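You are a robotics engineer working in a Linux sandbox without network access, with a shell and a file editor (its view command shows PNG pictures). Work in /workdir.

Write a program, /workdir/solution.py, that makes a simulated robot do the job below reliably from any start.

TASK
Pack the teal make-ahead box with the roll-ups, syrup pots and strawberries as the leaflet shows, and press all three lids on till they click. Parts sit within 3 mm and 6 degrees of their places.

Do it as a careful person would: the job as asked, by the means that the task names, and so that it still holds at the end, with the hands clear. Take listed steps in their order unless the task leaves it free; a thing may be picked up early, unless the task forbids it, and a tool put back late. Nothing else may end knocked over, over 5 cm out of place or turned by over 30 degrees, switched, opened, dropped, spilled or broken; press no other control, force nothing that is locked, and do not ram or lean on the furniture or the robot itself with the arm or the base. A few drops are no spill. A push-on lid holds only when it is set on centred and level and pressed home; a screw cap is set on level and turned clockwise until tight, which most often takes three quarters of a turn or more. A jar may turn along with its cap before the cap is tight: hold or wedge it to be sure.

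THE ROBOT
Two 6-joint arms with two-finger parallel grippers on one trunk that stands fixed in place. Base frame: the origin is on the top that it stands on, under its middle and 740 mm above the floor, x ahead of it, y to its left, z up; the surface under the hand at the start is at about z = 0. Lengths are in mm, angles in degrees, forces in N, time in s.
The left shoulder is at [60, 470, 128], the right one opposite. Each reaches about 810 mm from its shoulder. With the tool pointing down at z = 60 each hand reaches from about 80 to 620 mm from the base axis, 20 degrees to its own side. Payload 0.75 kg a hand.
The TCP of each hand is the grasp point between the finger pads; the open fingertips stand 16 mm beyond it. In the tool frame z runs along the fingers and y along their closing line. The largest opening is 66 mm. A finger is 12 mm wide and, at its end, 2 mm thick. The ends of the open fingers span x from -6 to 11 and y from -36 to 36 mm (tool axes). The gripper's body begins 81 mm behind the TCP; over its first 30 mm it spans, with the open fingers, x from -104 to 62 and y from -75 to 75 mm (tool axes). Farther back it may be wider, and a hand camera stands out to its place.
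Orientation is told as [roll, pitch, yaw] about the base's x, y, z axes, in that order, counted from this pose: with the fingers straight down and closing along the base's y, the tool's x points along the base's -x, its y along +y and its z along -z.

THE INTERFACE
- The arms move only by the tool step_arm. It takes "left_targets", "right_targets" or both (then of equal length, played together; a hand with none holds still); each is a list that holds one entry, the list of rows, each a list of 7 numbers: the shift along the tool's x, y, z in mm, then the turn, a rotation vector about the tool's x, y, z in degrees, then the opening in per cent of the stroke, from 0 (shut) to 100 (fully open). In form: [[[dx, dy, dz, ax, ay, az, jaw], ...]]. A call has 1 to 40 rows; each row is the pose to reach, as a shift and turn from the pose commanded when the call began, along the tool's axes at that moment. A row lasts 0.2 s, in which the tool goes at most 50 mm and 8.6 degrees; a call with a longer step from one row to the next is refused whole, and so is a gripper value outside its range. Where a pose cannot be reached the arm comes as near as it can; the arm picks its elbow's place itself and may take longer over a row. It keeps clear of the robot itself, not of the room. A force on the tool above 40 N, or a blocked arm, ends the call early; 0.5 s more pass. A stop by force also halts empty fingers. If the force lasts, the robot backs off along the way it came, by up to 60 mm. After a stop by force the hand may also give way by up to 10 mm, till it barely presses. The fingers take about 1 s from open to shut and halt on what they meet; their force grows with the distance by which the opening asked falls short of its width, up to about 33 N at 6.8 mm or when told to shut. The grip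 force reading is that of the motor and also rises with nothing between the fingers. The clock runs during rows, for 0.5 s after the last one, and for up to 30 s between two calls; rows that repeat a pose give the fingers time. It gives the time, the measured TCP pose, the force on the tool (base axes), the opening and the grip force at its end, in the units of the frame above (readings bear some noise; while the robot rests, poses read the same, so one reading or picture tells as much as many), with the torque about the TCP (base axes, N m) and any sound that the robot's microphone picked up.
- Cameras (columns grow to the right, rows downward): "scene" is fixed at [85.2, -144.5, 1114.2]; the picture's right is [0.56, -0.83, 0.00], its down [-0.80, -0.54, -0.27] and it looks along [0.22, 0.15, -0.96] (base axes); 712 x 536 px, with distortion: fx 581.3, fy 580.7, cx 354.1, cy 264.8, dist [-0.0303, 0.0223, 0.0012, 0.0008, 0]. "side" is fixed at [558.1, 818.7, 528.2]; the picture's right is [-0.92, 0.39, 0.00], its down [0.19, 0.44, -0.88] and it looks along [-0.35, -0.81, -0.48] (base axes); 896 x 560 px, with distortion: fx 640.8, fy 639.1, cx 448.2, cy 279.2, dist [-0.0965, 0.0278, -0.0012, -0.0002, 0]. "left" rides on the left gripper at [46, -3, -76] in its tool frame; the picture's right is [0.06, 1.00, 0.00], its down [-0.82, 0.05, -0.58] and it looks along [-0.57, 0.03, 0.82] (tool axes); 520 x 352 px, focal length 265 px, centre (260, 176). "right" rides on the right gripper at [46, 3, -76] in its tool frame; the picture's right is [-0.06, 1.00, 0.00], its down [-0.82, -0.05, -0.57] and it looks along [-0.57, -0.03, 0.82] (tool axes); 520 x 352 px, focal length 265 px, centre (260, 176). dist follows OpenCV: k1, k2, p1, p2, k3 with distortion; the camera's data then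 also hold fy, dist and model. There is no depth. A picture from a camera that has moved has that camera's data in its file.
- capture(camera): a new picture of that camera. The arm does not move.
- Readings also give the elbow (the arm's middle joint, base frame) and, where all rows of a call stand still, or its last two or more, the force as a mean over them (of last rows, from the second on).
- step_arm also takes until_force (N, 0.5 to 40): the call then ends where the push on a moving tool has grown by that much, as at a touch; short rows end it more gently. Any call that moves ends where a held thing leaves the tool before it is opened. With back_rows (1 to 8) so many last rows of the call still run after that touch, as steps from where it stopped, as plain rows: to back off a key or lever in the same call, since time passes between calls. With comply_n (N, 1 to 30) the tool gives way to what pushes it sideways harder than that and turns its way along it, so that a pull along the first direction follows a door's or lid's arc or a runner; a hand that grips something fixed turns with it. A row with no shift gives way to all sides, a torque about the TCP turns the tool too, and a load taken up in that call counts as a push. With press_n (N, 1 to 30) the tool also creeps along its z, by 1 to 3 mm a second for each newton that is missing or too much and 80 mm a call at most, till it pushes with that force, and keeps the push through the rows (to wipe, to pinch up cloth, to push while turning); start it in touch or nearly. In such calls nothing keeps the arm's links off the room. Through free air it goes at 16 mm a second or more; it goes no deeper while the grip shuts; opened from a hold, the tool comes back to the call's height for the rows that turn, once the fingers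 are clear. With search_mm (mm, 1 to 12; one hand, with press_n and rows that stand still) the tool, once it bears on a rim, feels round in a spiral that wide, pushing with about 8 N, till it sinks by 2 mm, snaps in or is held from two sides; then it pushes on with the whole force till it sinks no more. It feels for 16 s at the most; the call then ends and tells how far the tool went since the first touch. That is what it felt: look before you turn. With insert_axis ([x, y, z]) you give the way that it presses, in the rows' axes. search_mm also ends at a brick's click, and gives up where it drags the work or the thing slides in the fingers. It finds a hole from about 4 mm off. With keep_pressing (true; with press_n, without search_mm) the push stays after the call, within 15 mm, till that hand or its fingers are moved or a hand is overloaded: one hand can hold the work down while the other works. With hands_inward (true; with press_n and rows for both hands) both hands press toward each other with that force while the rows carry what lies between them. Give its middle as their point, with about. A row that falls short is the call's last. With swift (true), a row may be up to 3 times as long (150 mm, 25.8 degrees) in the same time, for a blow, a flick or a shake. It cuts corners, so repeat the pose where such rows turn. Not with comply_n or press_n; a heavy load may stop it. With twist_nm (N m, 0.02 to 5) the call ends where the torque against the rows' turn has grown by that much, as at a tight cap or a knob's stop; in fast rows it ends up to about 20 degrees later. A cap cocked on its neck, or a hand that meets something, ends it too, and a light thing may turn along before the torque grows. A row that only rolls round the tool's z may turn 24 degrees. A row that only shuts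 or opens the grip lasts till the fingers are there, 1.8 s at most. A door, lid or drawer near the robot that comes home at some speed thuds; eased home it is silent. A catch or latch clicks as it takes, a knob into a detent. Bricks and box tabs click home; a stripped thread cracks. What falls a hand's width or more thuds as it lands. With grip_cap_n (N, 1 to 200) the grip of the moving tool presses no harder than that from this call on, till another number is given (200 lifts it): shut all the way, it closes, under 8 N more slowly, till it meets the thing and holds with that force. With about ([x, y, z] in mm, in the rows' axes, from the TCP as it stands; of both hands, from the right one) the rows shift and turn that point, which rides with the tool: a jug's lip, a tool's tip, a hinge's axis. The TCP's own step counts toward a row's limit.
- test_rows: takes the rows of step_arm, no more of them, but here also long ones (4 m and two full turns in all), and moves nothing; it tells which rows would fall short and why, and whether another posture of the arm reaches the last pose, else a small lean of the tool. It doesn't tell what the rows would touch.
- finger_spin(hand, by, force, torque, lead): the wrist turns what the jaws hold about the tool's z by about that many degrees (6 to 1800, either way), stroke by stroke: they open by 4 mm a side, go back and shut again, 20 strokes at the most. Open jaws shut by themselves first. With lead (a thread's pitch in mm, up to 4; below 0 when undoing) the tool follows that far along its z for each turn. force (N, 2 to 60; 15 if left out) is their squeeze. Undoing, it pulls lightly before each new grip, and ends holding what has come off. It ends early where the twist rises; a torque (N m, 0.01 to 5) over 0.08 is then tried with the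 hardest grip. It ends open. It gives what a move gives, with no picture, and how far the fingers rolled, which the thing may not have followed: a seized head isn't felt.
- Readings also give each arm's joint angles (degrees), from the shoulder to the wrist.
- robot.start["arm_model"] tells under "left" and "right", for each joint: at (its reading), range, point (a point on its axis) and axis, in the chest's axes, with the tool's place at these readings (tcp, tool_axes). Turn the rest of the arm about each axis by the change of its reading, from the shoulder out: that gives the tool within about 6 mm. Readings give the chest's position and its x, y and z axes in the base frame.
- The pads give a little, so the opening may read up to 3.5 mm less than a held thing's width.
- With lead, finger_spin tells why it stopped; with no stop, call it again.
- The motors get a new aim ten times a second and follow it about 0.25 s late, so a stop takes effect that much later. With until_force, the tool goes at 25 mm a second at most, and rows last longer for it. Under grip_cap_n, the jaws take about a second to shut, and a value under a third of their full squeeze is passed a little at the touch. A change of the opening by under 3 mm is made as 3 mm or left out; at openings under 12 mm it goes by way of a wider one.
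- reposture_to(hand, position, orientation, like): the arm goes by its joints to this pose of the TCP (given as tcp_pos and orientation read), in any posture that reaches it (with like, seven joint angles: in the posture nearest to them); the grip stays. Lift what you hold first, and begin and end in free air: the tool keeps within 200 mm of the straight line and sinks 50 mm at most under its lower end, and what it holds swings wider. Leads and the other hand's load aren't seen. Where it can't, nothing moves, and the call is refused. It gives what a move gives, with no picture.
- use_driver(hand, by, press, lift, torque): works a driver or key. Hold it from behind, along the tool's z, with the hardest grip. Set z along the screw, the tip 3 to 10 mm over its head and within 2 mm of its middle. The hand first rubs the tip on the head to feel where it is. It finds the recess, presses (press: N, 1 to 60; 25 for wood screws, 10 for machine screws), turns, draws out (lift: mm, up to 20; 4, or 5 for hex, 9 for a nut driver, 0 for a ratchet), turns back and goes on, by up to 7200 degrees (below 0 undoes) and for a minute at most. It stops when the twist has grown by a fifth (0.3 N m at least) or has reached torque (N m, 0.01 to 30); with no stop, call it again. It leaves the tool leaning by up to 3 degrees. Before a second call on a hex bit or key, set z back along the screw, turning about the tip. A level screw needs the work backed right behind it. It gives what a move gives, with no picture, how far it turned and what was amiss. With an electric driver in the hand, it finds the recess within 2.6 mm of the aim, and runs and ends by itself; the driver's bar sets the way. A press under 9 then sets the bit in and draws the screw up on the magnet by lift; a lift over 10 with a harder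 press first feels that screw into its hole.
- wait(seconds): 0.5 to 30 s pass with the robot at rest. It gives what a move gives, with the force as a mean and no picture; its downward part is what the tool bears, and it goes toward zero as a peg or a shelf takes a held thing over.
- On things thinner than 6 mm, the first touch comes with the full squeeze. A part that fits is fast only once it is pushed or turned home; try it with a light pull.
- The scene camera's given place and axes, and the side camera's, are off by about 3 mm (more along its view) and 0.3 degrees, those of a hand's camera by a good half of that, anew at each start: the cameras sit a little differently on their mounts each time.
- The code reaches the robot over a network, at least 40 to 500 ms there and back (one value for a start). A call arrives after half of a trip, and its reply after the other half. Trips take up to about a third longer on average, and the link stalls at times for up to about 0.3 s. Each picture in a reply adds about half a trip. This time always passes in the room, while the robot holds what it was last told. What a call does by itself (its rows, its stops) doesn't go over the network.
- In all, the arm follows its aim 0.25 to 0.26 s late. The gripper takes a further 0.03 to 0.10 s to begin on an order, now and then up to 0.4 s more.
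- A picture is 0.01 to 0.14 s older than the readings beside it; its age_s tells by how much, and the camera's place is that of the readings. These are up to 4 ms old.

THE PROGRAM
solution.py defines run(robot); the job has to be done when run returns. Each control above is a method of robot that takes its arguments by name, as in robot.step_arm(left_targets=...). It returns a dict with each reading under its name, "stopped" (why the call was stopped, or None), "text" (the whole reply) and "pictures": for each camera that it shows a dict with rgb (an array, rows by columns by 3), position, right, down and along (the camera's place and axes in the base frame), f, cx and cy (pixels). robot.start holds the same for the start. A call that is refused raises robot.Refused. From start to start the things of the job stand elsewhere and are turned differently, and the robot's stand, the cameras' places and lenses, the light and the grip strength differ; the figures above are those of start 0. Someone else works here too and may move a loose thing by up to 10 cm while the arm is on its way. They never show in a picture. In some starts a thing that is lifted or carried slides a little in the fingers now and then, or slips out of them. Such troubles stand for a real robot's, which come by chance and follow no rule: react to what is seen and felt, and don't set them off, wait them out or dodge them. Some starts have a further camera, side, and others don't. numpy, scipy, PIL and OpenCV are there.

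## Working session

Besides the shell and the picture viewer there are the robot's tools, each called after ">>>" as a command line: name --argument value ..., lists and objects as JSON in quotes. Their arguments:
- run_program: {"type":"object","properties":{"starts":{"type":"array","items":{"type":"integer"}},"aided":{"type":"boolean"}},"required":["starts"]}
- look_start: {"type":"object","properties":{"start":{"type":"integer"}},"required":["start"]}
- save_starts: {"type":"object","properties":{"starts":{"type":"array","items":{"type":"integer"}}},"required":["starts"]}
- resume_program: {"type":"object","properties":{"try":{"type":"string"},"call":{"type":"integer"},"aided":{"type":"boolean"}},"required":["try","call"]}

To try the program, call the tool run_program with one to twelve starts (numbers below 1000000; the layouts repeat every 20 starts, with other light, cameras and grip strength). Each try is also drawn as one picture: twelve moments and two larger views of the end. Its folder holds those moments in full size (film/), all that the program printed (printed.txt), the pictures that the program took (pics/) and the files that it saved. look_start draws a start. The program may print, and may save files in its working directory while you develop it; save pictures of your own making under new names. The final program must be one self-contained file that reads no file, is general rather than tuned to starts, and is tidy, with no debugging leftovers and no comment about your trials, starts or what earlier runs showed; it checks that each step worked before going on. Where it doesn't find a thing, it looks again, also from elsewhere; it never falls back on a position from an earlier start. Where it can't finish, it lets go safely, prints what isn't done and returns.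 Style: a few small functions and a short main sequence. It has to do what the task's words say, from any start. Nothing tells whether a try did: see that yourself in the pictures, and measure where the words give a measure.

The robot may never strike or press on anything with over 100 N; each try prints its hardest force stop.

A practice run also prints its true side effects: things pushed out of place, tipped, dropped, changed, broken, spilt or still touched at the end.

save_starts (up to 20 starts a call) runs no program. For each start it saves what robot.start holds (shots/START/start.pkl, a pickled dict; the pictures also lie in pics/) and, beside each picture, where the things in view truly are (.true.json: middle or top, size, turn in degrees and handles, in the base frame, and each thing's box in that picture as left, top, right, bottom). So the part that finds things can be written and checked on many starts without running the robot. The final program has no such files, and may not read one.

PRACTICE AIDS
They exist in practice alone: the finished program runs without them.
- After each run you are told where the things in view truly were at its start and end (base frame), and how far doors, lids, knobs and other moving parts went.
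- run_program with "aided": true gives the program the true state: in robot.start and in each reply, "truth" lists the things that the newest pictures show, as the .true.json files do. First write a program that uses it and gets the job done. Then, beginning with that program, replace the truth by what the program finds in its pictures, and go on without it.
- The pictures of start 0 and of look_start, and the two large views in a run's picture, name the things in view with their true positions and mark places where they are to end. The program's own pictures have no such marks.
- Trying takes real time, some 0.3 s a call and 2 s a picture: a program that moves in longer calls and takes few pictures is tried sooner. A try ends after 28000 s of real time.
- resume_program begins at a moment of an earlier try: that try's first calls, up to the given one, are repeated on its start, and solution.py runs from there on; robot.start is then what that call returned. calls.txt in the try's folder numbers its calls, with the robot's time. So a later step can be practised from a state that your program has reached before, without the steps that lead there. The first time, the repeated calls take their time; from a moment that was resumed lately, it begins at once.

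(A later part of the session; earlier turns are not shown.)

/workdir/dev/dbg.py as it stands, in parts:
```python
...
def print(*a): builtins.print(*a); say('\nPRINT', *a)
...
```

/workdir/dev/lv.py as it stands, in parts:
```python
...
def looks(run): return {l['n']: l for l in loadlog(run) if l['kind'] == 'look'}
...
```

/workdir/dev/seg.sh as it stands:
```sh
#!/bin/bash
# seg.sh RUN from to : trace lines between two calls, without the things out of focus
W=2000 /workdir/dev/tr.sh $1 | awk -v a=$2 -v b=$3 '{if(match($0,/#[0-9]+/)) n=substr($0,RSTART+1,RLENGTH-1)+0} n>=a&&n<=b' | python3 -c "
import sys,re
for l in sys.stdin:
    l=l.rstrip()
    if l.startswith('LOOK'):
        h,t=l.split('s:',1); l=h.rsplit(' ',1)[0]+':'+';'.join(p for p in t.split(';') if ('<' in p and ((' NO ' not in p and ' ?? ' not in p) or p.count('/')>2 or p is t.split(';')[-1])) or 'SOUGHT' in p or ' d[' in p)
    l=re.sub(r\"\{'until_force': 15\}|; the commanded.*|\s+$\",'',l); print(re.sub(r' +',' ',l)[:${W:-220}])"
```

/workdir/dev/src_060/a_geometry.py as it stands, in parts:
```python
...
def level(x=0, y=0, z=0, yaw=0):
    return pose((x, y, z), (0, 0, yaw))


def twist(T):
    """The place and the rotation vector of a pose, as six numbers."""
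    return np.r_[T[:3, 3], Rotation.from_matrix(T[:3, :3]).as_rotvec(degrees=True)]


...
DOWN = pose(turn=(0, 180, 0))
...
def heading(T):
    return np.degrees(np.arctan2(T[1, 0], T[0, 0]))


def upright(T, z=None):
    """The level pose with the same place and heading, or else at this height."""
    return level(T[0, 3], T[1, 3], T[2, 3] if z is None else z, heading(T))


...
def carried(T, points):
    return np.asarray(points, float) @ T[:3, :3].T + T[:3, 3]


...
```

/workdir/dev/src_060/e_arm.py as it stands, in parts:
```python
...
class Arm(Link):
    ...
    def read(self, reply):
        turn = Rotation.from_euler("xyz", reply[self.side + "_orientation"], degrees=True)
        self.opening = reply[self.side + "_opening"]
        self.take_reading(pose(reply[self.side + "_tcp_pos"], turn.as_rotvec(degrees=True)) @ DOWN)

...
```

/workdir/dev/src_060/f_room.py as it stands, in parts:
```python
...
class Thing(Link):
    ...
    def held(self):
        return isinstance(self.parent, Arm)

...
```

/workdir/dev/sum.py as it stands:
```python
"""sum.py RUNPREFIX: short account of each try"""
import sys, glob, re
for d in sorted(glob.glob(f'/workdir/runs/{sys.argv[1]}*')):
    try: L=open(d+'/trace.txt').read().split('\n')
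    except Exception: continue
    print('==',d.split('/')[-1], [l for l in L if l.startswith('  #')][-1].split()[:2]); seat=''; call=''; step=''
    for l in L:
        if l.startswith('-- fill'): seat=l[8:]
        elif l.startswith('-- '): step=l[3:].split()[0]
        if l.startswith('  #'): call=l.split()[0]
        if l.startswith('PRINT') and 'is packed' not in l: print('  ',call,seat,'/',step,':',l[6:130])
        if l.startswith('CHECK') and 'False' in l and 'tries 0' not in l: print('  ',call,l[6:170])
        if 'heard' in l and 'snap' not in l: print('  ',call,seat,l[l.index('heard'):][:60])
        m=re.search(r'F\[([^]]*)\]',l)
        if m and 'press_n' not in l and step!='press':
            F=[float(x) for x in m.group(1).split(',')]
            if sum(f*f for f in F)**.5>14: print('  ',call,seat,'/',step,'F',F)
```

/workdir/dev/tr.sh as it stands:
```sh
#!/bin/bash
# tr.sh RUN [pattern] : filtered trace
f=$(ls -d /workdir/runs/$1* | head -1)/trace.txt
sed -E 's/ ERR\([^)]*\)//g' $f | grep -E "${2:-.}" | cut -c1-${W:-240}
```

```bash
cd /workdir && python3 dev/sum.py 062; python3 dev/score.py 062; for f in runs/062_*/trace.txt; do echo -n "${f:9:8} "; grep "^SEEDS" $f | sed 's/.*says//' | tr '\n' ';'; echo; done; python3 dev/final.py 062 | tail -14
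```

```text
== 062_start200 ['#650', 't=1081']
   #60 box / carry F [-10.0, 13.3, 30.5]
   #63 box / let_go : Setback: the box has tipped in the fingers
   #67 box False offset [156.94   0.14   6.12] tries 1 rel [ 14.6 156.3  -0.2  -0.1  -0.1   6.1]
   #77 box / carry : Setback: stopped in row 9 (left hand): the held thing left the tool; the commanded pose is now the measured one
   #87 box False offset [70.63  0.73  3.95] tries 2 rel [-16.7  68.6   0.3   0.    0.2   3.9]
   #228 rack False offset [1.02 0.42 0.33] tries 1 rel [  0.1  -0.9   0.   -0.5  -0.1 179.9] TRUE in box (-54.0 0.0 4.0 | 180.0 tilt 0.0) 0
== 062_start202 ['#748', 't=1244']
   #465 strawberry / grasp : Setback: the strawberry is not where it was
   #538 strawberry False offset [2.32 0.37 2.41] tries 1 rel [-0.9  2.1  0.2 -0.3 -0.3 -2.4] TRUE in box (33.0 -49.0 4.3 | 91.0 tilt 0.0) 18
   #557 strawberry False offset [346.9    1.16  84.12] tries 1 rel [106.1 330.3   1.1   0.3   0.1 -84.1] TRUE in box (-293.0 59.0 5.3 | 5.0 tilt 0.0) 0
   #585 strawberry False offset [2.24 0.32 3.18] tries 2 rel [-0.5  2.2  0.1 -0.4 -0.6 -3.1] TRUE in box (33.0 -49.0 4.3 | 92.0 tilt 0.0) 18
   #591 strawberry / grasp : Setback: the fingers do not get round the strawberry
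   #596 strawberry False offset [2.31 0.6  3.68] tries 2 rel [-0.4  2.3  0.3 -0.5 -0.9 -3.6] TRUE in box (33.0 -49.0 4.3 | 92.0 tilt 0.0) 18
   #602 strawberry / grasp : Setback: the fingers do not get round the strawberry
   #607 strawberry False offset [2.37 0.89 4.13] tries 2 rel [-0.3  2.3  0.4 -0.6 -1.3 -3.9] TRUE in box (33.0 -49.0 4.3 | 91.0 tilt 0.0) 18
   #613 strawberry / grasp : Setback: the fingers do not get round the strawberry
   #618 strawberry False offset [2.41 1.11 4.42] tries 2 rel [-0.3  2.4  0.5 -0.7 -1.5 -4.1] TRUE in box (32.0 -50.0 4.3 | 91.0 tilt 0.0) 18
   #624 strawberry / grasp : Setback: the fingers do not get round the strawberry
   #629 strawberry False offset [2.79 1.99 4.42] tries 2 rel [-0.3  2.8  1.3 -0.7 -1.8 -4. ] TRUE in box (32.9 -49.4 4.3 | 92.0 tilt 0.0) 18
   #641 strawberry / grasp F [-2.4, 0.1, 15.8]
   #648 strawberry False offset [353.94   1.19  76.61] tries 2 rel [107.5 337.2   1.   -0.3  -0.4 -76.6] TRUE in box (-303.0 56.7 5.3 | 16.0 tilt 0.0) 18
   #664 strawberry False offset [354.13   1.26  75.01] tries 2 rel [108.  337.2   1.2   0.3   0.2 -75. ] TRUE in box (-301.1 57.8 5.3 | 15.0 tilt 0.0) 0
== 062_start203 ['#623', 't=1043']
   #392 pot lid / grasp : Setback: the pot lid is not where it was
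   #452 pot lid / grasp : Setback: the pot lid is not where it was
   #525 strawberry False offset [2.52 0.91 0.85] tries 1 rel [-1.7  1.8  0.9 -0.2  0.2  0.8] TRUE in box (33.0 46.0 4.3 | 88.0 tilt 0.0) 0
== 062_start205 ['#624', 't=978']
   #187 rack False offset [1.1  0.49 0.25] tries 1 rel [ -1.7   0.1   0.4  -0.1   0.  179.7] TRUE in box (-56.0 -1.0 4.0 | 0.0 tilt 0.0) 0
   #204 rack False offset [1.31 0.58 0.19] tries 2 rel [   0.8    1.1    0.4   -0.2    0.  -179.9] TRUE in box (-54.0 0.1 4.0 | 1.0 tilt 0.0) 0
   #281 rack False offset [1.68 1.08 0.24] tries 3 rel [  -0.3   -1.5    0.7    0.2   -0.3 -179.9] TRUE in box (-55.0 -2.0 4.0 | 1.0 tilt 0.0) 0
   #321 rack False offset [1.78 1.2  0.35] tries 3 rel [  -0.6   -1.6    0.8    0.3   -0.3 -179.7] TRUE in box (-55.0 -2.0 4.0 | 1.0 tilt 0.0) 0
== 062_start208 ['#658', 't=1096']
   #188 rack False offset [2.27 0.42 0.23] tries 1 rel [ -1.7   1.8   0.   -0.3   0.3 179.9] TRUE in box (-57.0 2.0 4.0 | 0.0 tilt 0.0) 0
   #207 rack False offset [1.31 0.65 0.34] tries 2 rel [ -1.3   0.9   0.1  -0.4   0.4 179.8] TRUE in box (-56.0 1.0 4.0 | 0.0 tilt 0.0) 0
   #346 roll-up / let_go : Setback: the roll-up has tipped in the fingers
   #350 roll-up False offset [210.13   0.95   0.19] tries 1 rel [ 161.9 -267.1    0.9    0.     0.1   -0.2] TRUE in box (-220.0 292.0 22.0 | 0.0 tilt 0.0) 13
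   #562 strawberry / approach : Setback: the strawberry is not where it was
== 062_start212 ['#563', 't=974']
== 062_start213 ['#684', 't=1324']
   #529 strawberry False offset [7.09 0.67 3.27] tries 1 rel [ 1.7  6.9  0.4 -0.2 -0.7 -3.2] TRUE in box (28.0 -47.0 4.3 | 100.0 tilt 0.0) 29
   #548 strawberry False offset [309.09   1.62  82.7 ] tries 1 rel [108.6 289.4   1.5   0.4  -0.1 -82.7] TRUE in box (-253.0 61.0 5.3 | 7.0 tilt 0.0) 0
   #578 strawberry False offset [2.04 0.26 0.51] tries 2 rel [ 1.4  1.5  0.1 -0.4 -0.5 -0.2] TRUE in box (33.0 -47.0 4.3 | 96.0 tilt 0.0) 18
   #597 strawberry False offset [310.82   1.61  77.83] tries 2 rel [109.8 290.8   1.5   0.3   0.1 -77.8] TRUE in box (-255.0 62.0 5.3 | 11.0 tilt 0.0) 0
== 062_start214 ['#572', 't=1107']
== 062_start215 ['#596', 't=978']
== 062_start216 ['#619', 't=1214']
   #188 rack False offset [1.32 0.05 0.3 ] tries 1 rel [   0.5   -1.2   -0.1    0.1   -0.1 -179.7] TRUE in box (-54.0 -1.0 4.0 | 1.0 tilt 0.0) 0
   #250 roll-up / grasp : Setback: stopped in row 6 (left hand): the held thing left the tool; the commanded pose is now the measured one
== 062_start217 ['#603', 't=1019']
== 062_start218 ['#585', 't=984']
   #253 rack False offset [1.37 0.92 0.41] tries 1 rel [ -0.7   1.2   0.2  -0.3   0.5 179.8] TRUE in box (-55.0 1.0 4.0 | 0.0 tilt 0.0) 0
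   #259 rack False offset [1.09 1.01 0.45] tries 1 rel [ -0.7   0.9   0.2  -0.4   0.6 179.8] TRUE in box (-55.0 1.0 4.0 | 0.0 tilt 0.0) 0
062_start200  divid: 1.0 divid: 0.7 rack: 0.3 roll-: 1.1 1.1 1.3 0.9 pot: 0.8 0.2 lid: 1.0 0.8 straw: 1.5 1.1 lid: 0.0
062_start202  divid: 0.1 divid: 0.7 rack: 0.7 roll-: 0.2 1.2 2.0 0.6 pot: 1.1 1.7 lid: 1.7 1.1 straw: 0.7 1.0 lid: 1.0
062_start203  divid: 1.0 divid: 0.7 rack: 0.3 roll-: 1.3 1.1 1.3 1.1 pot: 0.2 1.3 lid: 1.3 0.2 straw: 1.3 1.5 lid: 0.0
062_start205  divid: 1.1 divid: 1.1 rack: 2.0 roll-: 1.1 1.1 1.1 0.9 pot: 1.4 0.8 lid: 0.8 1.4 straw: 1.0 1.1/4° lid: 1.4
062_start208  divid: 1.0 divid: 0.7 rack: 1.0 roll-: 0.3 2.3 2.3 1.9 pot: 1.0 1.3 lid: 2.1 1.0 straw: 1.0 0.9 lid: 1.0
062_start212  divid: 1.4 divid: 0.7 rack: 0.3 roll-: 1.1 1.1 1.2 1.1 pot: 0.8 0.2 lid: 0.2 0.8 straw: 2.1 1.5 lid: 1.0
062_start213  divid: 1.0 divid: 1.7 rack: 0.3 roll-: 1.1 0.9 1.2 1.1 pot: 0.8 1.3 lid: 1.3 0.8 straw: 1.3 2.2 lid: 1.0
062_start214  divid: 1.0 divid: 0.7 rack: 0.7 roll-: 1.3 2.0 1.1 1.9 pot: 1.3 0.8 lid: 0.8 1.3 straw: 1.0 1.5 lid: 1.0
062_start215  divid: 1.0 divid: 1.2 rack: 0.3 roll-: 2.3 1.1 1.6 1.7 pot: 0.8 1.3 lid: 1.3 0.8 straw: 0.9 1.0 lid: 1.0
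062_start216  divid: 1.0 divid: 1.2 rack: 0.3 roll-: 0.7 1.1 0.9 0.7 pot: 1.8 0.8 lid: 1.8 0.8 straw: 2.1 1.3/4° lid: 1.0
062_start217  divid: 1.0 divid: 0.7 rack: 0.3 roll-: 0.9 1.3 0.9 1.9 pot: 0.8 1.0 lid: 1.0 0.8 straw: 2.0 1.1 lid: 1.0
062_start218  divid: 0.0 divid: 1.2 rack: 1.0 roll-: 0.7 0.3 2.3 0.3 pot: 1.0 1.6 lid: 1.2 1.0 straw: 0.1 1.0 lid: 1.4
start200  0 true 0; 0 true 0;
start202  0 true 0; 18 true 18; 0 true 0; 18 true 18; 18 true 18;
start203  0 true 0; 0 true 0; 0 true 0;
start205  0 true 0; 0 true 0;
start208  0 true 0; 0 true 0;
start212  0 true 0; 0 true 0;
start213  0 true 0; 29 true 29; 0 true 0; 18 true 18; 0 true 0; 0 true 0;
start214  0 true 0; 0 true 0;
start215  0 true 0; 0 true 0;
start216  0 true 0; 0 true 0;
start217  0 true 0; 0 true 0;
start218  0 true 0; 0 true 0;
062216  ra(0.5 -0.2|0.4 -0.0) ro(0.3 0.5|0.6 0.4) ro(-0.5 -0.2|-0.5 -0.6) ro(-0.5 -0.4|-0.1 -0.7) ro(0.5 0.9|0.6 0.7) st(0.9 -1.0|1.5 -1.1) st(-2.1 0.0|-0.9 0.0)
062217  ra(-0.7 -0.4|-0.7 -0.4) ro(0.3 0.8|-0.3 0.3) ro(-1.7 -0.8|-1.7 -1.0) ro(-0.2 0.4|-0.5 0.3) ro(-0.7 0.6|-0.9 0.3) st(-1.1 0.0|-1.0 -0.9) st(-0.1 2.0|0.6 2.1)
062218  ra(0.3 0.8|0.0 0.5) ro(1.3 1.8|1.1 1.3) ro(0.3 0.2|-0.3 -0.1) ro(-0.7 -0.1|-0.8 0.0) ro(0.3 0.1|0.2 -0.0) st(-0.1 1.0|-0.1 0.5) st(-0.1 0.0|-0.1 -0.0)
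('rack', (-54.3, 0)) 12 true [ 0.06 -0.21] [0.45 0.65] believed [-0.05  0.19] [0.46 0.56] diff sd [0.3  0.59] max 2.0
('roll-up', (-54.3, 64.15)) 12 true [-0.07 -0.17] [0.86 1.2 ] believed [0.07 0.77] [0.73 0.58] diff sd [0.56 0.99] max 2.3
('roll-up', (-54.3, -64.15)) 12 true [-0.58 -0.62] [0.77 0.57] believed [-0.89 -0.29] [0.54 0.53] diff sd [0.43 0.56] max 1.9
('roll-up', (-54.3, 26.1)) 12 true [-0.22 -0.24] [0.71 0.91] believed [-0.14  0.16] [0.53 0.84] diff sd [0.47 0.54] max 2.3
('roll-up', (-54.3, -26.1)) 12 true [-0.11 -0.11] [0.79 1.02] believed [-0.4   0.26] [0.56 0.89] diff sd [0.48 0.54] max 2.3
('syrup pot', (82.8, 47)) 12 true [-0.47  0.29] [0.68 0.68] believed [0.12 0.16] [0.42 0.46] diff sd [0.64 0.57] max 1.6
('syrup pot', (82.8, -47)) 12 true [-0.57  0.33] [0.56 0.58] believed [-0.27  0.23] [0.5  0.36] diff sd [0.42 0.4 ] max 1.6
('strawberry', (36.1, 47)) 12 true [-0.23 -0.06] [0.91 0.92] believed [ 0.22 -0.33] [0.72 0.72] diff sd [0.41 0.42] max 2.2
('strawberry', (36.1, -47)) 12 true [-0.21  0.35] [1.02 0.83] believed [0.09 0.43] [0.72 0.71] diff sd [0.51 0.28] max 2.1
('long divider', (8, 0)) 12 true [-0.57 -0.03] [0.49 0.54] believed [-0.35  0.22] [0.23 0.34] diff sd [0.42 0.31] max 1.4
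('short divider', (60.7, 0)) 12 true [-0.7   0.21] [0.41 0.55] believed [-0.34  0.22] [0.67 0.35] diff sd [0.36 0.39] max 1.7
```

```bash
cd /workdir && W=170 dev/seg.sh 062_start202 515 650 | grep -v "^LOOK" | cut -c1-170
```

```text
-- insert strawberry left
-- carry strawberry left
 #516 t=819 l (248.8 368.1 121.1 | 0.5 tilt 10.9) o41.4 F[0.0, -0.4, -1.9] g3.3 miss [-0.2 0.5 0.2]
 #517 t=825 l (143.6 36.8 120.2 | 89.5 tilt 3.3) o40.6 F[-0.5, 3.4, -0.9] g4.8 miss [-0.5 0.8 -0.1]
 #520 t=830 l (142.5 36.0 48.0 | 89.5 tilt 3.3) o40.6 F[-0.4, 0.2, 1.1] g4.5 miss [-1.4 -0.1 1.3]
 #521 t=831 l (143.1 35.5 37.8 | 89.6 tilt 3.5) o40.6 F[-0.3, 0.1, 1.0] g4.4 miss [-0.9 -0.6 1.2]
 #524 t=834 l (144.6 37.0 33.6 | 89.7 tilt 2.8) o40.6 F[0.4, -0.7, 1.3] g4.1 miss [ 0.7 0.8 -1.3] OFF [1.5 9.8 0.4]
 #525 t=835 l (143.4 36.9 28.6 | 89.8 tilt 3.0) o40.6 F[0.4, -0.3, 1.1] g4.5 miss [-0.5 0.7 -0.7]
-- let_go strawberry box left
 #528 t=838 l (143.2 36.2 27.9 | 89.6 tilt 3.0) o42.8 F[0.1, -0.8, 2.1] g1.5
 #529 t=839 l (143.3 35.5 40.4 | 89.6 tilt 3.0) o42.8 F[-0.3, -1.0, -2.2] g0.9 miss [-0.6 -0.8 -0.4]
 #530 t=841 l (143.9 35.8 27.9 | 89.6 tilt 2.8) o42.8 F[0.4, -0.8, 1.5] g1.0 miss [ 0.7 -0.4 0. ]
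 #531 t=842 l (144.0 35.8 27.6 | 89.7 tilt 3.0) o40.7 F[0.3, 1.5, 5.1] g5.3
 #532 t=844 l (143.8 36.0 32.3 | 89.7 tilt 3.0) o40.7 F[0.6, 0.1, -1.4] g6.0 miss [ 0.6 -0.2 -0.6]
 #533 t=845 l (143.7 35.4 33.6 | 89.8 tilt 3.0) o44.7 F[0.0, -0.4, -1.4] g0.0
 #534 t=847 l (147.3 35.2 94.9 | 89.9 tilt 3.0) o44.7 F[0.0, 0.6, -1.4] g0.0 miss [ 0.3 -0.5 -1.1]
SEEDS 66 [0.59 1.66 1.22 0.53 0.86] says 18 true 18
-- approach strawberry left
 #536 t=858 l (144.9 97.4 130.0 | 88.1 tilt 11.9) o65.7 F[0.0, -3.0, 0.1] g0.2 miss [ 0.4 -1.7 -0.8]
 #538 t=860 l (143.9 54.9 95.3 | 88.2 tilt 12.3) o65.7 F[-0.4, 2.7, 0.6] g0.1 miss [ 0.6 -0.7 -0.9]
CHECK strawberry False offset [2.32 0.37 2.41] tries 1 rel [-0.9 2.1 0.2 -0.3 -0.3 -2.4] TRUE in box (33.0 -49.0 4.3 | 91.0 tilt 0.0) 18
-- grasp strawberry left
 #541 t=864 l (144.1 52.7 95.8 | 88.3 tilt 12.4) o49.7 F[-0.3, 1.7, 0.1] g0.0
 #542 t=866 l (142.7 47.6 58.5 | 87.6 tilt 12.0) o49.7 F[0.4, 0.1, 1.5] g0.1 miss [-0.4 0. 0.1]
 #544 t=869 l (146.4 42.4 32.5 | 87.6 tilt 12.4) o49.1 F[1.2, 1.3, 4.6] g0.0 miss [3.5 0.8 2.4]
 #545 t=871 l (147.2 42.6 31.0 | 87.1 tilt 12.3) o40.9 F[1.8, 2.8, 6.5] g4.3 {'grip_cap_n': 5}
 #546 t=873 l (146.0 43.1 56.4 | 87.0 tilt 12.1) o40.8 F[0.7, -0.4, -2.2] g4.2 miss [-1.1 0.5 0.3]
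 #549 t=885 l (246.1 367.4 56.4 | 2.3 tilt 14.0) o40.8 F[0.4, -0.5, 0.6] g3.7 miss [-1.1 1.3 0.8]
 #550 t=887 l (246.6 366.4 30.5 | 2.3 tilt 14.3) o40.8 F[-0.2, 0.5, 2.0] g3.5 miss [-0.6 0.2 -0.1]
-- let_go strawberry left
 #551 t=888 l (245.8 366.6 29.5 | 2.3 tilt 14.2) o58.9 F[0.7, -0.2, 1.0] g0.0
 #552 t=890 l (247.0 363.5 41.8 | 2.4 tilt 14.1) o58.9 F[0.1, -0.6, -2.7] g0.1 miss [ 0.9 0.1 -0.3]
 #553 t=892 l (249.3 350.2 96.0 | 2.2 tilt 14.1) o58.9 F[-0.7, 1.0, -2.4] g0.1 miss [0.9 0.1 0.5]
SEEDS 82 [1.09 0.29 0.36 0.57 0.29] says 0 true 0
-- approach strawberry left
 #555 t=895 l (269.1 365.3 140.2 | 5.5 tilt 10.6) o65.8 F[0.4, 0.2, -1.8] g0.1 miss [0.2 0.8 1. ]
 #557 t=897 l (261.0 367.2 95.0 | 6.4 tilt 10.7) o65.8 F[-0.4, 0.3, 1.6] g0.1 miss [-0.1 0.6 -1.3]
CHECK strawberry False offset [346.9 1.16 84.12] tries 1 rel [106.1 330.3 1.1 0.3 0.1 -84.1] TRUE in box (-293.0 59.0 5.3 | 5.0 tilt 0.0) 0
-- grasp strawberry left
 #559 t=898 l (260.3 366.7 94.4 | 6.3 tilt 10.9) o58.9 F[0.4, -0.1, 1.5] g0.1
 #560 t=900 l (253.7 368.3 59.9 | 6.0 tilt 10.8) o58.9 F[0.3, -0.6, 1.4] g0.0 miss [-0.6 -0. 0.6]
 #562 t=903 l (248.5 368.7 26.7 | 6.4 tilt 10.6) o58.9 F[0.7, -1.1, 0.9] g0.1 miss [ 0.2 -1. 0.4]
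 #563 t=905 l (248.0 368.4 26.0 | 6.3 tilt 10.7) o41.4 F[0.3, -0.6, 2.4] g3.0 {'grip_cap_n': 5}
 #564 t=907 l (248.5 367.2 50.9 | 6.2 tilt 10.7) o41.4 F[-0.6, -0.3, -2.5] g2.8 miss [ 0.5 -1.3 -0.1]
-- insert strawberry left
-- carry strawberry left
 #566 t=909 l (248.7 366.6 122.5 | 5.9 tilt 10.7) o41.4 F[0.1, 0.1, -1.8] g3.2 miss [-0.8 -0.2 0.4]
 #567 t=915 l (143.6 34.9 121.8 | 90.1 tilt 3.2) o41.4 F[-0.6, 3.5, -0.6] g3.2 miss [ 0.4 -1.1 0.3]
 #570 t=920 l (142.8 36.8 46.4 | 89.8 tilt 3.4) o41.4 F[0.0, 0.4, 1.6] g2.6 miss [-0.4 0.5 -1.1]
 #571 t=921 l (142.5 36.2 37.2 | 89.8 tilt 3.2) o41.4 F[0.3, -0.9, 0.4] g3.5 miss [-0.6 -0.1 -0.3]
 #574 t=923 l (142.7 36.8 34.1 | 90.2 tilt 3.2) o41.4 F[0.9, 0.9, 0.1] g3.6 miss [-0.4 0.5 -1.4] OFF [1.4 9.6 0.2]
 #575 t=924 l (143.6 36.6 29.5 | 89.9 tilt 3.2) o41.4 F[-0.1, 0.2, 0.8] g2.8 miss [ 0.5 0.4 -0.4]
 #578 t=927 l (143.5 35.8 29.5 | 90.0 tilt 3.0) o41.4 F[1.2, -3.8, -0.5] g2.8 miss [ 0.6 -0.3 -0.4]
-- let_go strawberry box left
 #579 t=928 l (143.3 35.9 29.6 | 89.9 tilt 3.0) o44.4 F[0.0, -2.8, -0.7] g0.1
 #580 t=929 l (143.5 34.9 42.1 | 89.8 tilt 3.0) o44.4 F[0.4, 0.0, -1.8] g0.0 miss [-0.5 -1. -0.4]
 #581 t=932 l (145.5 33.3 95.7 | 89.9 tilt 3.0) o44.4 F[-0.8, -0.5, -1.8] g0.1 miss [-0.8 -1.5 -0.3]
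SEEDS 64 [0.71 1.64 1.27 0.55 0.88] says 18 true 18
-- approach strawberry left
 #583 t=942 l (144.0 97.5 130.8 | 87.1 tilt 12.0) o66.0 F[0.6, -3.0, -0.2] g0.1 miss [-0.9 -1.2 -0.1]
 #585 t=944 l (144.2 55.7 96.9 | 87.2 tilt 12.0) o66.0 F[-0.1, 2.4, 0.0] g0.0 miss [1.5 0.3 0.6]
CHECK strawberry False offset [2.24 0.32 3.18] tries 2 rel [-0.5 2.2 0.1 -0.4 -0.6 -3.1] TRUE in box (33.0 -49.0 4.3 | 92.0 tilt 0.0) 18
-- grasp strawberry left
 #588 t=947 l (142.9 53.9 96.9 | 87.5 tilt 12.2) o51.6 F[-0.2, 2.3, 0.2] g0.1
 #589 t=949 l (141.8 46.8 59.3 | 87.0 tilt 12.1) o51.6 F[0.2, -0.6, 0.7] g0.1 miss [-0.7 -0.7 1.1]
 #591 t=952 l (144.8 40.7 34.0 | 87.0 tilt 12.5) o50.9 F[1.0, 1.1, 7.6] g0.1 miss [ 2.7 -0.7 3.9]
PRINT Setback: the fingers do not get round the strawberry
-- recover
 #592 t=954 l (139.5 57.1 85.4 | 86.6 tilt 10.5) o51.6 F[0.6, -0.1, -1.1] g0.0
 #593 t=956 l (140.6 65.9 153.7 | 86.2 tilt 10.6) o51.6 F[0.9, 0.6, -2.5] g0.0
-- approach strawberry left
 #594 t=965 l (147.9 99.5 130.0 | 86.9 tilt 11.5) o65.6 F[0.6, -2.6, 0.5] g0.0 miss [ 2.4 0.9 -0.9]
 #596 t=967 l (145.8 55.5 96.1 | 86.9 tilt 11.8) o65.6 F[-1.4, 2.5, 0.6] g0.1 miss [ 2.8 0.1 -0.2]
CHECK strawberry False offset [2.31 0.6 3.68] tries 2 rel [-0.4 2.3 0.3 -0.5 -0.9 -3.6] TRUE in box (33.0 -49.0 4.3 | 92.0 tilt 0.0) 18
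-- grasp strawberry left
 #599 t=970 l (145.0 53.6 96.6 | 86.5 tilt 12.2) o55.5 F[-0.8, 2.7, -0.7] g0.1
 #600 t=972 l (142.4 49.0 59.1 | 86.2 tilt 12.3) o55.5 F[-0.1, -0.1, 2.1] g0.1 miss [-0.1 1.5 0.8]
 #602 t=975 l (144.7 42.3 36.5 | 86.6 tilt 12.4) o53.6 F[-1.3, 8.3, 11.1] g0.0 miss [2.7 0.7 6.3]
PRINT Setback: the fingers do not get round the strawberry
-- recover
 #603 t=977 l (140.8 54.0 86.8 | 85.7 tilt 10.8) o55.5 F[-1.1, 0.4, -1.5] g0.0
 #604 t=979 l (141.6 65.9 157.1 | 85.6 tilt 10.9) o55.5 F[0.4, -0.8, -1.3] g0.1
-- approach strawberry left
 #605 t=988 l (146.7 100.4 131.4 | 86.4 tilt 11.5) o65.6 F[1.3, -2.9, 0.5] g0.0 miss [0.7 1.7 0.3]
 #607 t=990 l (145.6 57.9 96.8 | 86.6 tilt 11.8) o65.6 F[-0.8, 2.6, -0.2] g0.0 miss [2.6 2.3 0.6]
CHECK strawberry False offset [2.37 0.89 4.13] tries 2 rel [-0.3 2.3 0.4 -0.6 -1.3 -3.9] TRUE in box (33.0 -49.0 4.3 | 91.0 tilt 0.0) 18
-- grasp strawberry left
 #610 t=993 l (146.3 56.1 97.9 | 86.7 tilt 12.1) o52.6 F[-0.3, 1.1, -0.4] g0.1
 #611 t=996 l (142.3 47.6 59.2 | 85.9 tilt 12.1) o52.6 F[0.2, -0.6, 0.7] g0.0 miss [-0. -0.3 0.8]
 #613 t=998 l (144.3 41.8 35.0 | 85.9 tilt 12.7) o51.6 F[0.9, 1.6, 10.3] g0.1 miss [ 2.3 -0.1 4.6]
PRINT Setback: the fingers do not get round the strawberry
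-- recover
 #614 t=1000 l (139.9 57.7 84.9 | 85.4 tilt 10.7) o52.6 F[0.1, -0.2, -1.3] g0.0
 #615 t=1002 l (142.4 67.5 154.2 | 85.3 tilt 10.8) o52.6 F[0.2, -0.1, -1.3] g0.0
-- approach strawberry left
 #616 t=1011 l (147.3 100.5 132.2 | 86.1 tilt 11.5) o65.6 F[1.4, -2.9, -0.4] g0.1 miss [1.2 1.5 1. ]
 #618 t=1013 l (143.2 58.1 96.5 | 86.2 tilt 11.8) o65.6 F[0.0, 2.9, 0.3] g0.1 miss [0.2 2.2 0.3]
CHECK strawberry False offset [2.41 1.11 4.42] tries 2 rel [-0.3 2.4 0.5 -0.7 -1.5 -4.1] TRUE in box (32.0 -50.0 4.3 | 91.0 tilt 0.0) 18
-- grasp strawberry left
 #621 t=1016 l (143.6 56.4 97.2 | 86.2 tilt 11.9) o52.7 F[-0.8, 1.2, -0.6] g0.0
 #622 t=1019 l (143.6 49.8 58.5 | 86.0 tilt 12.0) o52.7 F[0.0, -0.3, 1.8] g0.2 miss [ 1.4 1.7 -0. ]
 #624 t=1022 l (144.2 42.3 34.5 | 85.8 tilt 12.3) o51.5 F[-0.2, 3.7, 8.3] g0.0 miss [2.4 0.2 4. ]
PRINT Setback: the fingers do not get round the strawberry
-- recover
 #625 t=1024 l (140.6 55.6 86.2 | 85.3 tilt 10.3) o52.7 F[0.2, -0.3, -2.0] g0.0
 #626 t=1026 l (141.5 67.7 155.8 | 85.0 tilt 10.4) o52.7 F[0.5, -0.2, -1.5] g0.1
-- approach strawberry left
 #627 t=1036 l (178.6 57.3 137.2 | 56.0 tilt 12.3) o65.7 F[-0.7, 2.8, -1.2] g0.1 miss [ 2.4 1.5 -0.8]
 #629 t=1038 l (149.6 33.6 93.0 | 55.9 tilt 12.2) o65.7 F[0.2, -0.6, 1.4] g0.0 miss [ 0.7 1. -2.6]
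CHECK strawberry False offset [2.79 1.99 4.42] tries 2 rel [-0.3 2.8 1.3 -0.7 -1.8 -4. ] TRUE in box (32.9 -49.4 4.3 | 92.0 tilt 0.0) 18
-- grasp strawberry left
 #632 t=1041 l (149.3 35.1 92.3 | 55.9 tilt 12.5) o46.8 F[-1.2, 2.3, -0.5] g0.0
 #633 t=1043 l (143.1 36.7 60.4 | 55.6 tilt 12.0) o46.8 F[0.4, -0.2, 0.9] g0.0 miss [ 0.8 -0.6 1.8]
 #635 t=1046 l (139.4 39.1 35.1 | 56.0 tilt 11.8) o46.4 F[-0.8, -1.8, 3.3] g0.1 miss [ 1.8 -1.5 2.8]
 #636 t=1048 l (138.9 40.1 32.9 | 55.9 tilt 11.9) o40.0 F[0.3, 1.4, 3.5] g5.0 {'grip_cap_n': 5}
 #637 t=1049 l (138.8 39.4 57.9 | 55.7 tilt 11.9) o40.0 F[0.3, 0.6, -1.7] g5.1 miss [-0.2 -0.7 -0.1]
 #640 t=1061 l (242.2 371.4 51.7 | -24.7 tilt 29.7) o40.0 F[0.7, -0.1, 1.2] g4.8 miss [-0.1 0.5 -0.1]
 #641 t=1063 l (243.8 371.1 29.5 | -25.0 tilt 30.3) o39.7 F[-2.4, 0.1, 15.8] g4.2 miss [1.5 0.2 2.7]
-- let_go strawberry left
 #642 t=1065 l (244.8 372.4 31.1 | -25.2 tilt 30.4) o42.4 F[-0.1, 0.8, 2.1] g0.0
 #643 t=1067 l (242.4 368.0 42.2 | -25.1 tilt 30.3) o42.7 F[0.5, -0.7, -1.9] g0.0 miss [ 0.8 1.4 -0.1]
 #644 t=1069 l (228.4 342.1 93.0 | -24.9 tilt 30.2) o42.7 F[-0.4, -0.2, -2.0] g0.0 miss [ 0.4 0.4 -0.7]
SEEDS 83 [0.29 1.15 0.75 0.38 0.56] says 18 true 18
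-- approach strawberry left
 #646 t=1078 l (280.2 411.6 139.6 | 83.5 tilt 11.7) o65.7 F[-1.5, -0.7, -1.5] g0.0 miss [1.1 1.6 0.8]
 #648 t=1080 l (264.8 377.2 93.5 | 83.7 tilt 12.2) o65.7 F[-0.3, 0.8, 1.0] g0.1 miss [-1. 0.5 -2.2]
CHECK strawberry False offset [353.94 1.19 76.61] tries 2 rel [107.5 337.2 1. -0.3 -0.4 -76.6] TRUE in box (-303.0 56.7 5.3 | 16.0 tilt 0.0) 18
-- grasp strawberry left
 #650 t=1082 l (264.1 377.0 91.8 | 83.7 tilt 12.3) o49.7 F[1.6, -0.5, 0.8] g0.0
```

```bash
cd /workdir && cat > dev/btilt.py <<'E'
import sys; a=sys.argv[1:]; sys.argv=['x']; exec(open('/workdir/dev/lv.py').read().split("if __name__")[0])
import re
for pat in a:
  for f in sorted(glob.glob(f'/workdir/runs/{pat}*/log.pkl')):
    run=f.split('/')[-2]; L=looks(run); ns=sorted(L); seq=[]
    for n in ns:
        l=L[n]; held=[t for t in l['things'] if t[0]=='strawberry' and t[2]]
        B=[t for t in l['truth'] or [] if t['name']=='garnish strawberry']
        if held:
            P=held[0][1]; side=held[0][2]; c=[t for t in B if norm(np.array(t['centre'])-carried(P,(0,0,16)))<20]
            box=[t for t in l['things'] if t[0]=='box'][0][1]; tb=[t for t in l['truth'] or [] if t['name']=='make-ahead box']
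            if c: seq.append((n,c[0],P,l['arms'][side],inv(box)@P,tb))
        elif seq:
            P=seq[-1][2]; c=[t for t in B if norm(np.array(t['centre'])-carried(P,(0,0,16)))<20]
            if not c: continue
            T=seq[-1][4]; R=inv(upright(P))@P; t=seq[-1][1]; tool=seq[-1][3][0]; Tt=inv(upright(P))@tool
            if T[2,3]<14 and abs(T[0,3]-36)<5 and len(seq)>2:
                print(run[9:],'y%+.0f'%T[1,3],side[0],'spin%+.0f'%np.sign(Tt[1,0]),'tilts',[s[1]['tilt'] for s in seq],'believed',twist(R)[3:5].round(1),'hand',twist(inv(level(yaw=heading(Tt)))@Tt@inv(DOWN))[3:5].round(1),'z %.1f'%T[2,3],'foot',t['foot_top_z'],'o',seq[-1][3][1],'->',c[0]['tilt'],'ROLLED'*(c[0]['tilt']>7))
            seq=[]
E
python3 dev/btilt.py 058 062
```

```text
169 y+46 l spin+1 tilts [1, 12, 12, 12, 12, 12, 12] believed [10.8  0. ] hand [-1.4  0.2] z 9.2 foot [5.0, 43.0] o 40.6 -> 0 
169 y-47 l spin-1 tilts [0, 11, 11, 12, 12, 11, 11] believed [10.8  0.1] hand [ 1.3 -0.2] z 10.2 foot [6.0, 44.0] o 40.5 -> 0 
170 y+47 l spin+1 tilts [0, 11, 11, 11, 11, 11, 11] believed [11.1  0.3] hand [1.2 0.1] z 9.8 foot [6.0, 44.0] o 41.2 -> 0 
170 y-47 l spin+1 tilts [0, 11, 11, 10, 10, 11, 11] believed [11.4  0. ] hand [0.5 5.1] z 9.2 foot [5.0, 43.0] o 41.4 -> 0 
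171 y+46 l spin-1 tilts [0, 11, 11, 11, 11, 11, 11] believed [10.9  0.3] hand [-1.4 -0.3] z 6.3 foot [2.0, 41.0] o 40.5 -> 0 
171 y-47 l spin+1 tilts [0, 11, 11, 10, 11, 11, 11] believed [11.2  0.1] hand [0.6 5. ] z 9.1 foot [5.0, 43.0] o 40.5 -> 0 
172 y+45 l spin-1 tilts [1, 11, 11, 11, 11, 11, 11] believed [11.3  0.3] hand [-1.8 -0. ] z 8.2 foot [3.0, 43.0] o 40.2 -> 0 
172 y-49 l spin+1 tilts [0, 11, 11, 11, 11, 10, 10] believed [11.1  0.1] hand [0.3 5. ] z 7.3 foot [2.0, 42.0] o 40.4 -> 0 
173 y+47 l spin-1 tilts [0, 11, 11, 11, 11, 11, 11] believed [11.2  0. ] hand [ 1.7 -0. ] z 10.2 foot [6.0, 44.0] o 40.7 -> 0 
173 y-47 l spin+1 tilts [0, 12, 12, 11, 11, 11, 11] believed [11.2  0.2] hand [0.2 5.1] z 8.9 foot [4.0, 43.0] o 40.7 -> 18 ROLLED
174 y+46 l spin+1 tilts [0, 11, 11, 11, 11, 10, 10] believed [10.8 -0. ] hand [-0.5  0.5] z 9.2 foot [5.0, 43.0] o 40.9 -> 0 
174 y-48 l spin+1 tilts [0, 11, 10, 11, 11, 10, 10] believed [10.9  0. ] hand [0.3 5.1] z 10.7 foot [7.0, 44.0] o 41.3 -> 0 
175 y+48 l spin-1 tilts [0, 11, 11, 11, 11, 10, 10] believed [10.8  0. ] hand [ 0.9 -0. ] z 7.2 foot [5.0, 43.0] o 41.2 -> 18 ROLLED
175 y-47 l spin+1 tilts [0, 10, 10, 11, 11, 11, 11] believed [11.1  0.1] hand [1.2 5.2] z 9.0 foot [5.0, 43.0] o 40.9 -> 0 
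176 y+47 l spin+1 tilts [1, 10, 10, 11, 11, 11, 11] believed [11.2 -0. ] hand [-2.2  0.5] z 9.3 foot [6.0, 43.0] o 40.6 -> 0 
176 y-47 l spin+1 tilts [0, 11, 11, 10, 10, 10, 10] believed [11.  -0.1] hand [0.7 4.9] z 10.3 foot [7.0, 44.0] o 40.7 -> 0 
177 y+46 l spin-1 tilts [0, 11, 11, 11, 11, 11, 11] believed [11.2  0.1] hand [ 2.  -0.2] z 8.4 foot [5.0, 43.0] o 41.1 -> 0 
177 y-47 l spin+1 tilts [0, 11, 11, 11, 11, 11, 11] believed [11.1  0.2] hand [1.  5.3] z 10.0 foot [6.0, 44.0] o 40.6 -> 0 
178 y+47 l spin-1 tilts [0, 11, 11, 11, 11, 11, 11] believed [10.9 -0.1] hand [ 1.1 -0.2] z 9.7 foot [6.0, 44.0] o 40.6 -> 0 
178 y-45 l spin+1 tilts [1, 11, 11, 10, 10, 11, 11] believed [11.4 -0. ] hand [1.5 4.7] z 7.8 foot [2.0, 42.0] o 40.6 -> 0 
179 y+46 l spin-1 tilts [0, 11, 11, 11, 12, 11, 11] believed [11.1 -0.1] hand [ 1.8 -6.1] z 8.0 foot [4.0, 43.0] o 40.2 -> 0 
179 y-48 l spin+1 tilts [0, 11, 11, 11, 11, 11, 11] believed [11.   0.1] hand [-1.1  0.2] z 10.2 foot [6.0, 44.0] o 40.5 -> 0 
180 y+47 l spin-1 tilts [0, 12, 12, 13, 13, 13, 13] believed [11.4 -0. ] hand [ 2.3 -5.8] z 8.1 foot [2.0, 45.0] o 38.0 -> 0 
180 y-47 l spin+1 tilts [1, 11, 11, 11, 11, 11, 11] believed [11.   0.1] hand [-0.4  0.4] z 9.5 foot [4.0, 45.0] o 38.9 -> 0 
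200 y+47 l spin-1 tilts [0, 11, 11, 11, 11, 11, 11] believed [11.2  0.1] hand [ 1.4 -0.2] z 9.0 foot [5.0, 43.0] o 40.9 -> 0 
200 y-48 l spin+1 tilts [0, 11, 11, 11, 11, 11, 11] believed [10.8  0. ] hand [0.9 5.1] z 10.3 foot [6.0, 45.0] o 41.3 -> 0 
202 y+47 l spin-1 tilts [0, 11, 11, 11, 11, 11, 11] believed [11.   0.3] hand [-1.8 -0.3] z 9.3 foot [5.0, 43.0] o 40.9 -> 0 
202 y-47 l spin+1 tilts [0, 11, 11, 11, 11, 11, 11] believed [11.1  0. ] hand [ 0.1 -4.8] z 9.2 foot [4.0, 44.0] o 40.6 -> 18 ROLLED
202 y-46 l spin+1 tilts [18, 0, 11, 11, 10, 10, 11, 11] believed [11.5  0. ] hand [1.  4.9] z 9.5 foot [6.0, 43.0] o 41.4 -> 18 ROLLED
202 y-47 l spin+1 tilts [18, 18, 0, 10, 10, 10, 10, 10, 10] believed [11.1  0.1] hand [0.2 5.2] z 9.5 foot [6.0, 43.0] o 40.8 -> 0 
203 y+46 l spin-1 tilts [0, 11, 11, 11, 11, 11, 11] believed [11.1 -0.2] hand [ 1.5 -0.7] z 8.4 foot [5.0, 43.0] o 40.3 -> 0 
203 y-47 l spin+1 tilts [0, 11, 11, 11, 11, 11, 11] believed [11.1 -0. ] hand [-0.4  0.8] z 10.0 foot [6.0, 45.0] o 40.0 -> 0 
205 y+47 l spin-1 tilts [1, 10, 10, 10, 10, 10, 10] believed [10.7 -0.2] hand [ 1.3 -0.5] z 9.7 foot [6.0, 44.0] o 40.6 -> 0 
205 y-46 l spin+1 tilts [0, 11, 11, 11, 11, 10, 11] believed [10.7 -0.2] hand [0.8 4.7] z 8.2 foot [4.0, 42.0] o 41.2 -> 0 
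208 y+47 l spin-1 tilts [0, 11, 11, 11, 11, 11, 11] believed [10.8  0.1] hand [ 1.5 -0.1] z 9.5 foot [6.0, 43.0] o 40.3 -> 0 
208 y-47 l spin+1 tilts [0, 11, 11, 11, 11, 11, 11] believed [11.2  0.4] hand [0.8 4.4] z 8.9 foot [5.0, 44.0] o 40.3 -> 0 
212 y+47 l spin-1 tilts [0, 11, 11, 11, 11, 11, 11] believed [11.5  0.2] hand [-2.1 -0.1] z 6.7 foot [3.0, 41.0] o 40.5 -> 0 
212 y-47 l spin+1 tilts [0, 11, 11, 10, 10, 10, 10] believed [10.8 -0.1] hand [0.2 4.8] z 8.9 foot [5.0, 43.0] o 40.8 -> 0 
213 y+48 l spin-1 tilts [0, 11, 11, 11, 11, 11, 11] believed [10.8 -0.1] hand [ 1.4 -6.1] z 9.0 foot [5.0, 43.0] o 40.3 -> 0 
213 y-47 l spin+1 tilts [0, 11, 11, 11, 11, 10, 10] believed [10.7 -0. ] hand [-0.3  0.6] z 10.1 foot [6.0, 44.0] o 40.3 -> 29 ROLLED
213 y-47 l spin+1 tilts [29, 0, 11, 11, 10, 10, 10, 10] believed [10.6  0.1] hand [-0.8 -0.4] z 11.2 foot [7.0, 45.0] o 40.3 -> 18 ROLLED
213 y-47 l spin+1 tilts [17, 0, 11, 11, 11, 11, 12, 12] believed [11.8  0.2] hand [-2.5  0.1] z 7.7 foot [3.0, 42.0] o 40.9 -> 0 
214 y+48 l spin+1 tilts [0, 11, 11, 11, 11, 10, 10] believed [10.7 -0.1] hand [-0.5  0.5] z 9.2 foot [6.0, 43.0] o 40.5 -> 0 
214 y-47 l spin+1 tilts [0, 11, 11, 10, 10, 10, 10] believed [11. -0.] hand [0.7 5. ] z 7.1 foot [4.0, 41.0] o 40.7 -> 0 
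215 y+47 l spin-1 tilts [0, 11, 11, 11, 11, 11, 11] believed [11.1  0.2] hand [-1.7 -0.1] z 7.8 foot [4.0, 42.0] o 40.8 -> 0 
215 y-46 l spin+1 tilts [0, 10, 10, 10, 10, 10, 10] believed [11.  0.] hand [0.8 5.1] z 7.3 foot [3.0, 41.0] o 40.8 -> 0 
216 y+47 l spin+1 tilts [2, 10, 10, 10, 10, 10, 10] believed [11.   0.1] hand [-1.1  0.4] z 9.0 foot [5.0, 43.0] o 40.0 -> 0 
216 y-47 l spin+1 tilts [1, 11, 11, 11, 10, 10, 10] believed [10.6 -0.1] hand [1. 5.] z 8.9 foot [5.0, 43.0] o 40.6 -> 0 
217 y+46 l spin-1 tilts [1, 11, 11, 11, 11, 11, 11] believed [10.8  0.1] hand [-1.4 -0. ] z 6.8 foot [4.0, 42.0] o 40.9 -> 0 
217 y-48 l spin+1 tilts [0, 11, 11, 11, 11, 10, 10] believed [10.5  0. ] hand [-0.6  0.5] z 9.4 foot [6.0, 44.0] o 40.4 -> 0 
218 y+47 l spin+1 tilts [0, 11, 11, 11, 11, 11, 11] believed [11. -0.] hand [-0.7  0.5] z 9.6 foot [6.0, 43.0] o 40.3 -> 0 
218 y-48 l spin-1 tilts [0, 8, 8, 8, 8, 8, 8] believed [11.   0.1] hand [-3.3  5.5] z 9.1 foot [6.0, 43.0] o 41.4 -> 0 
```

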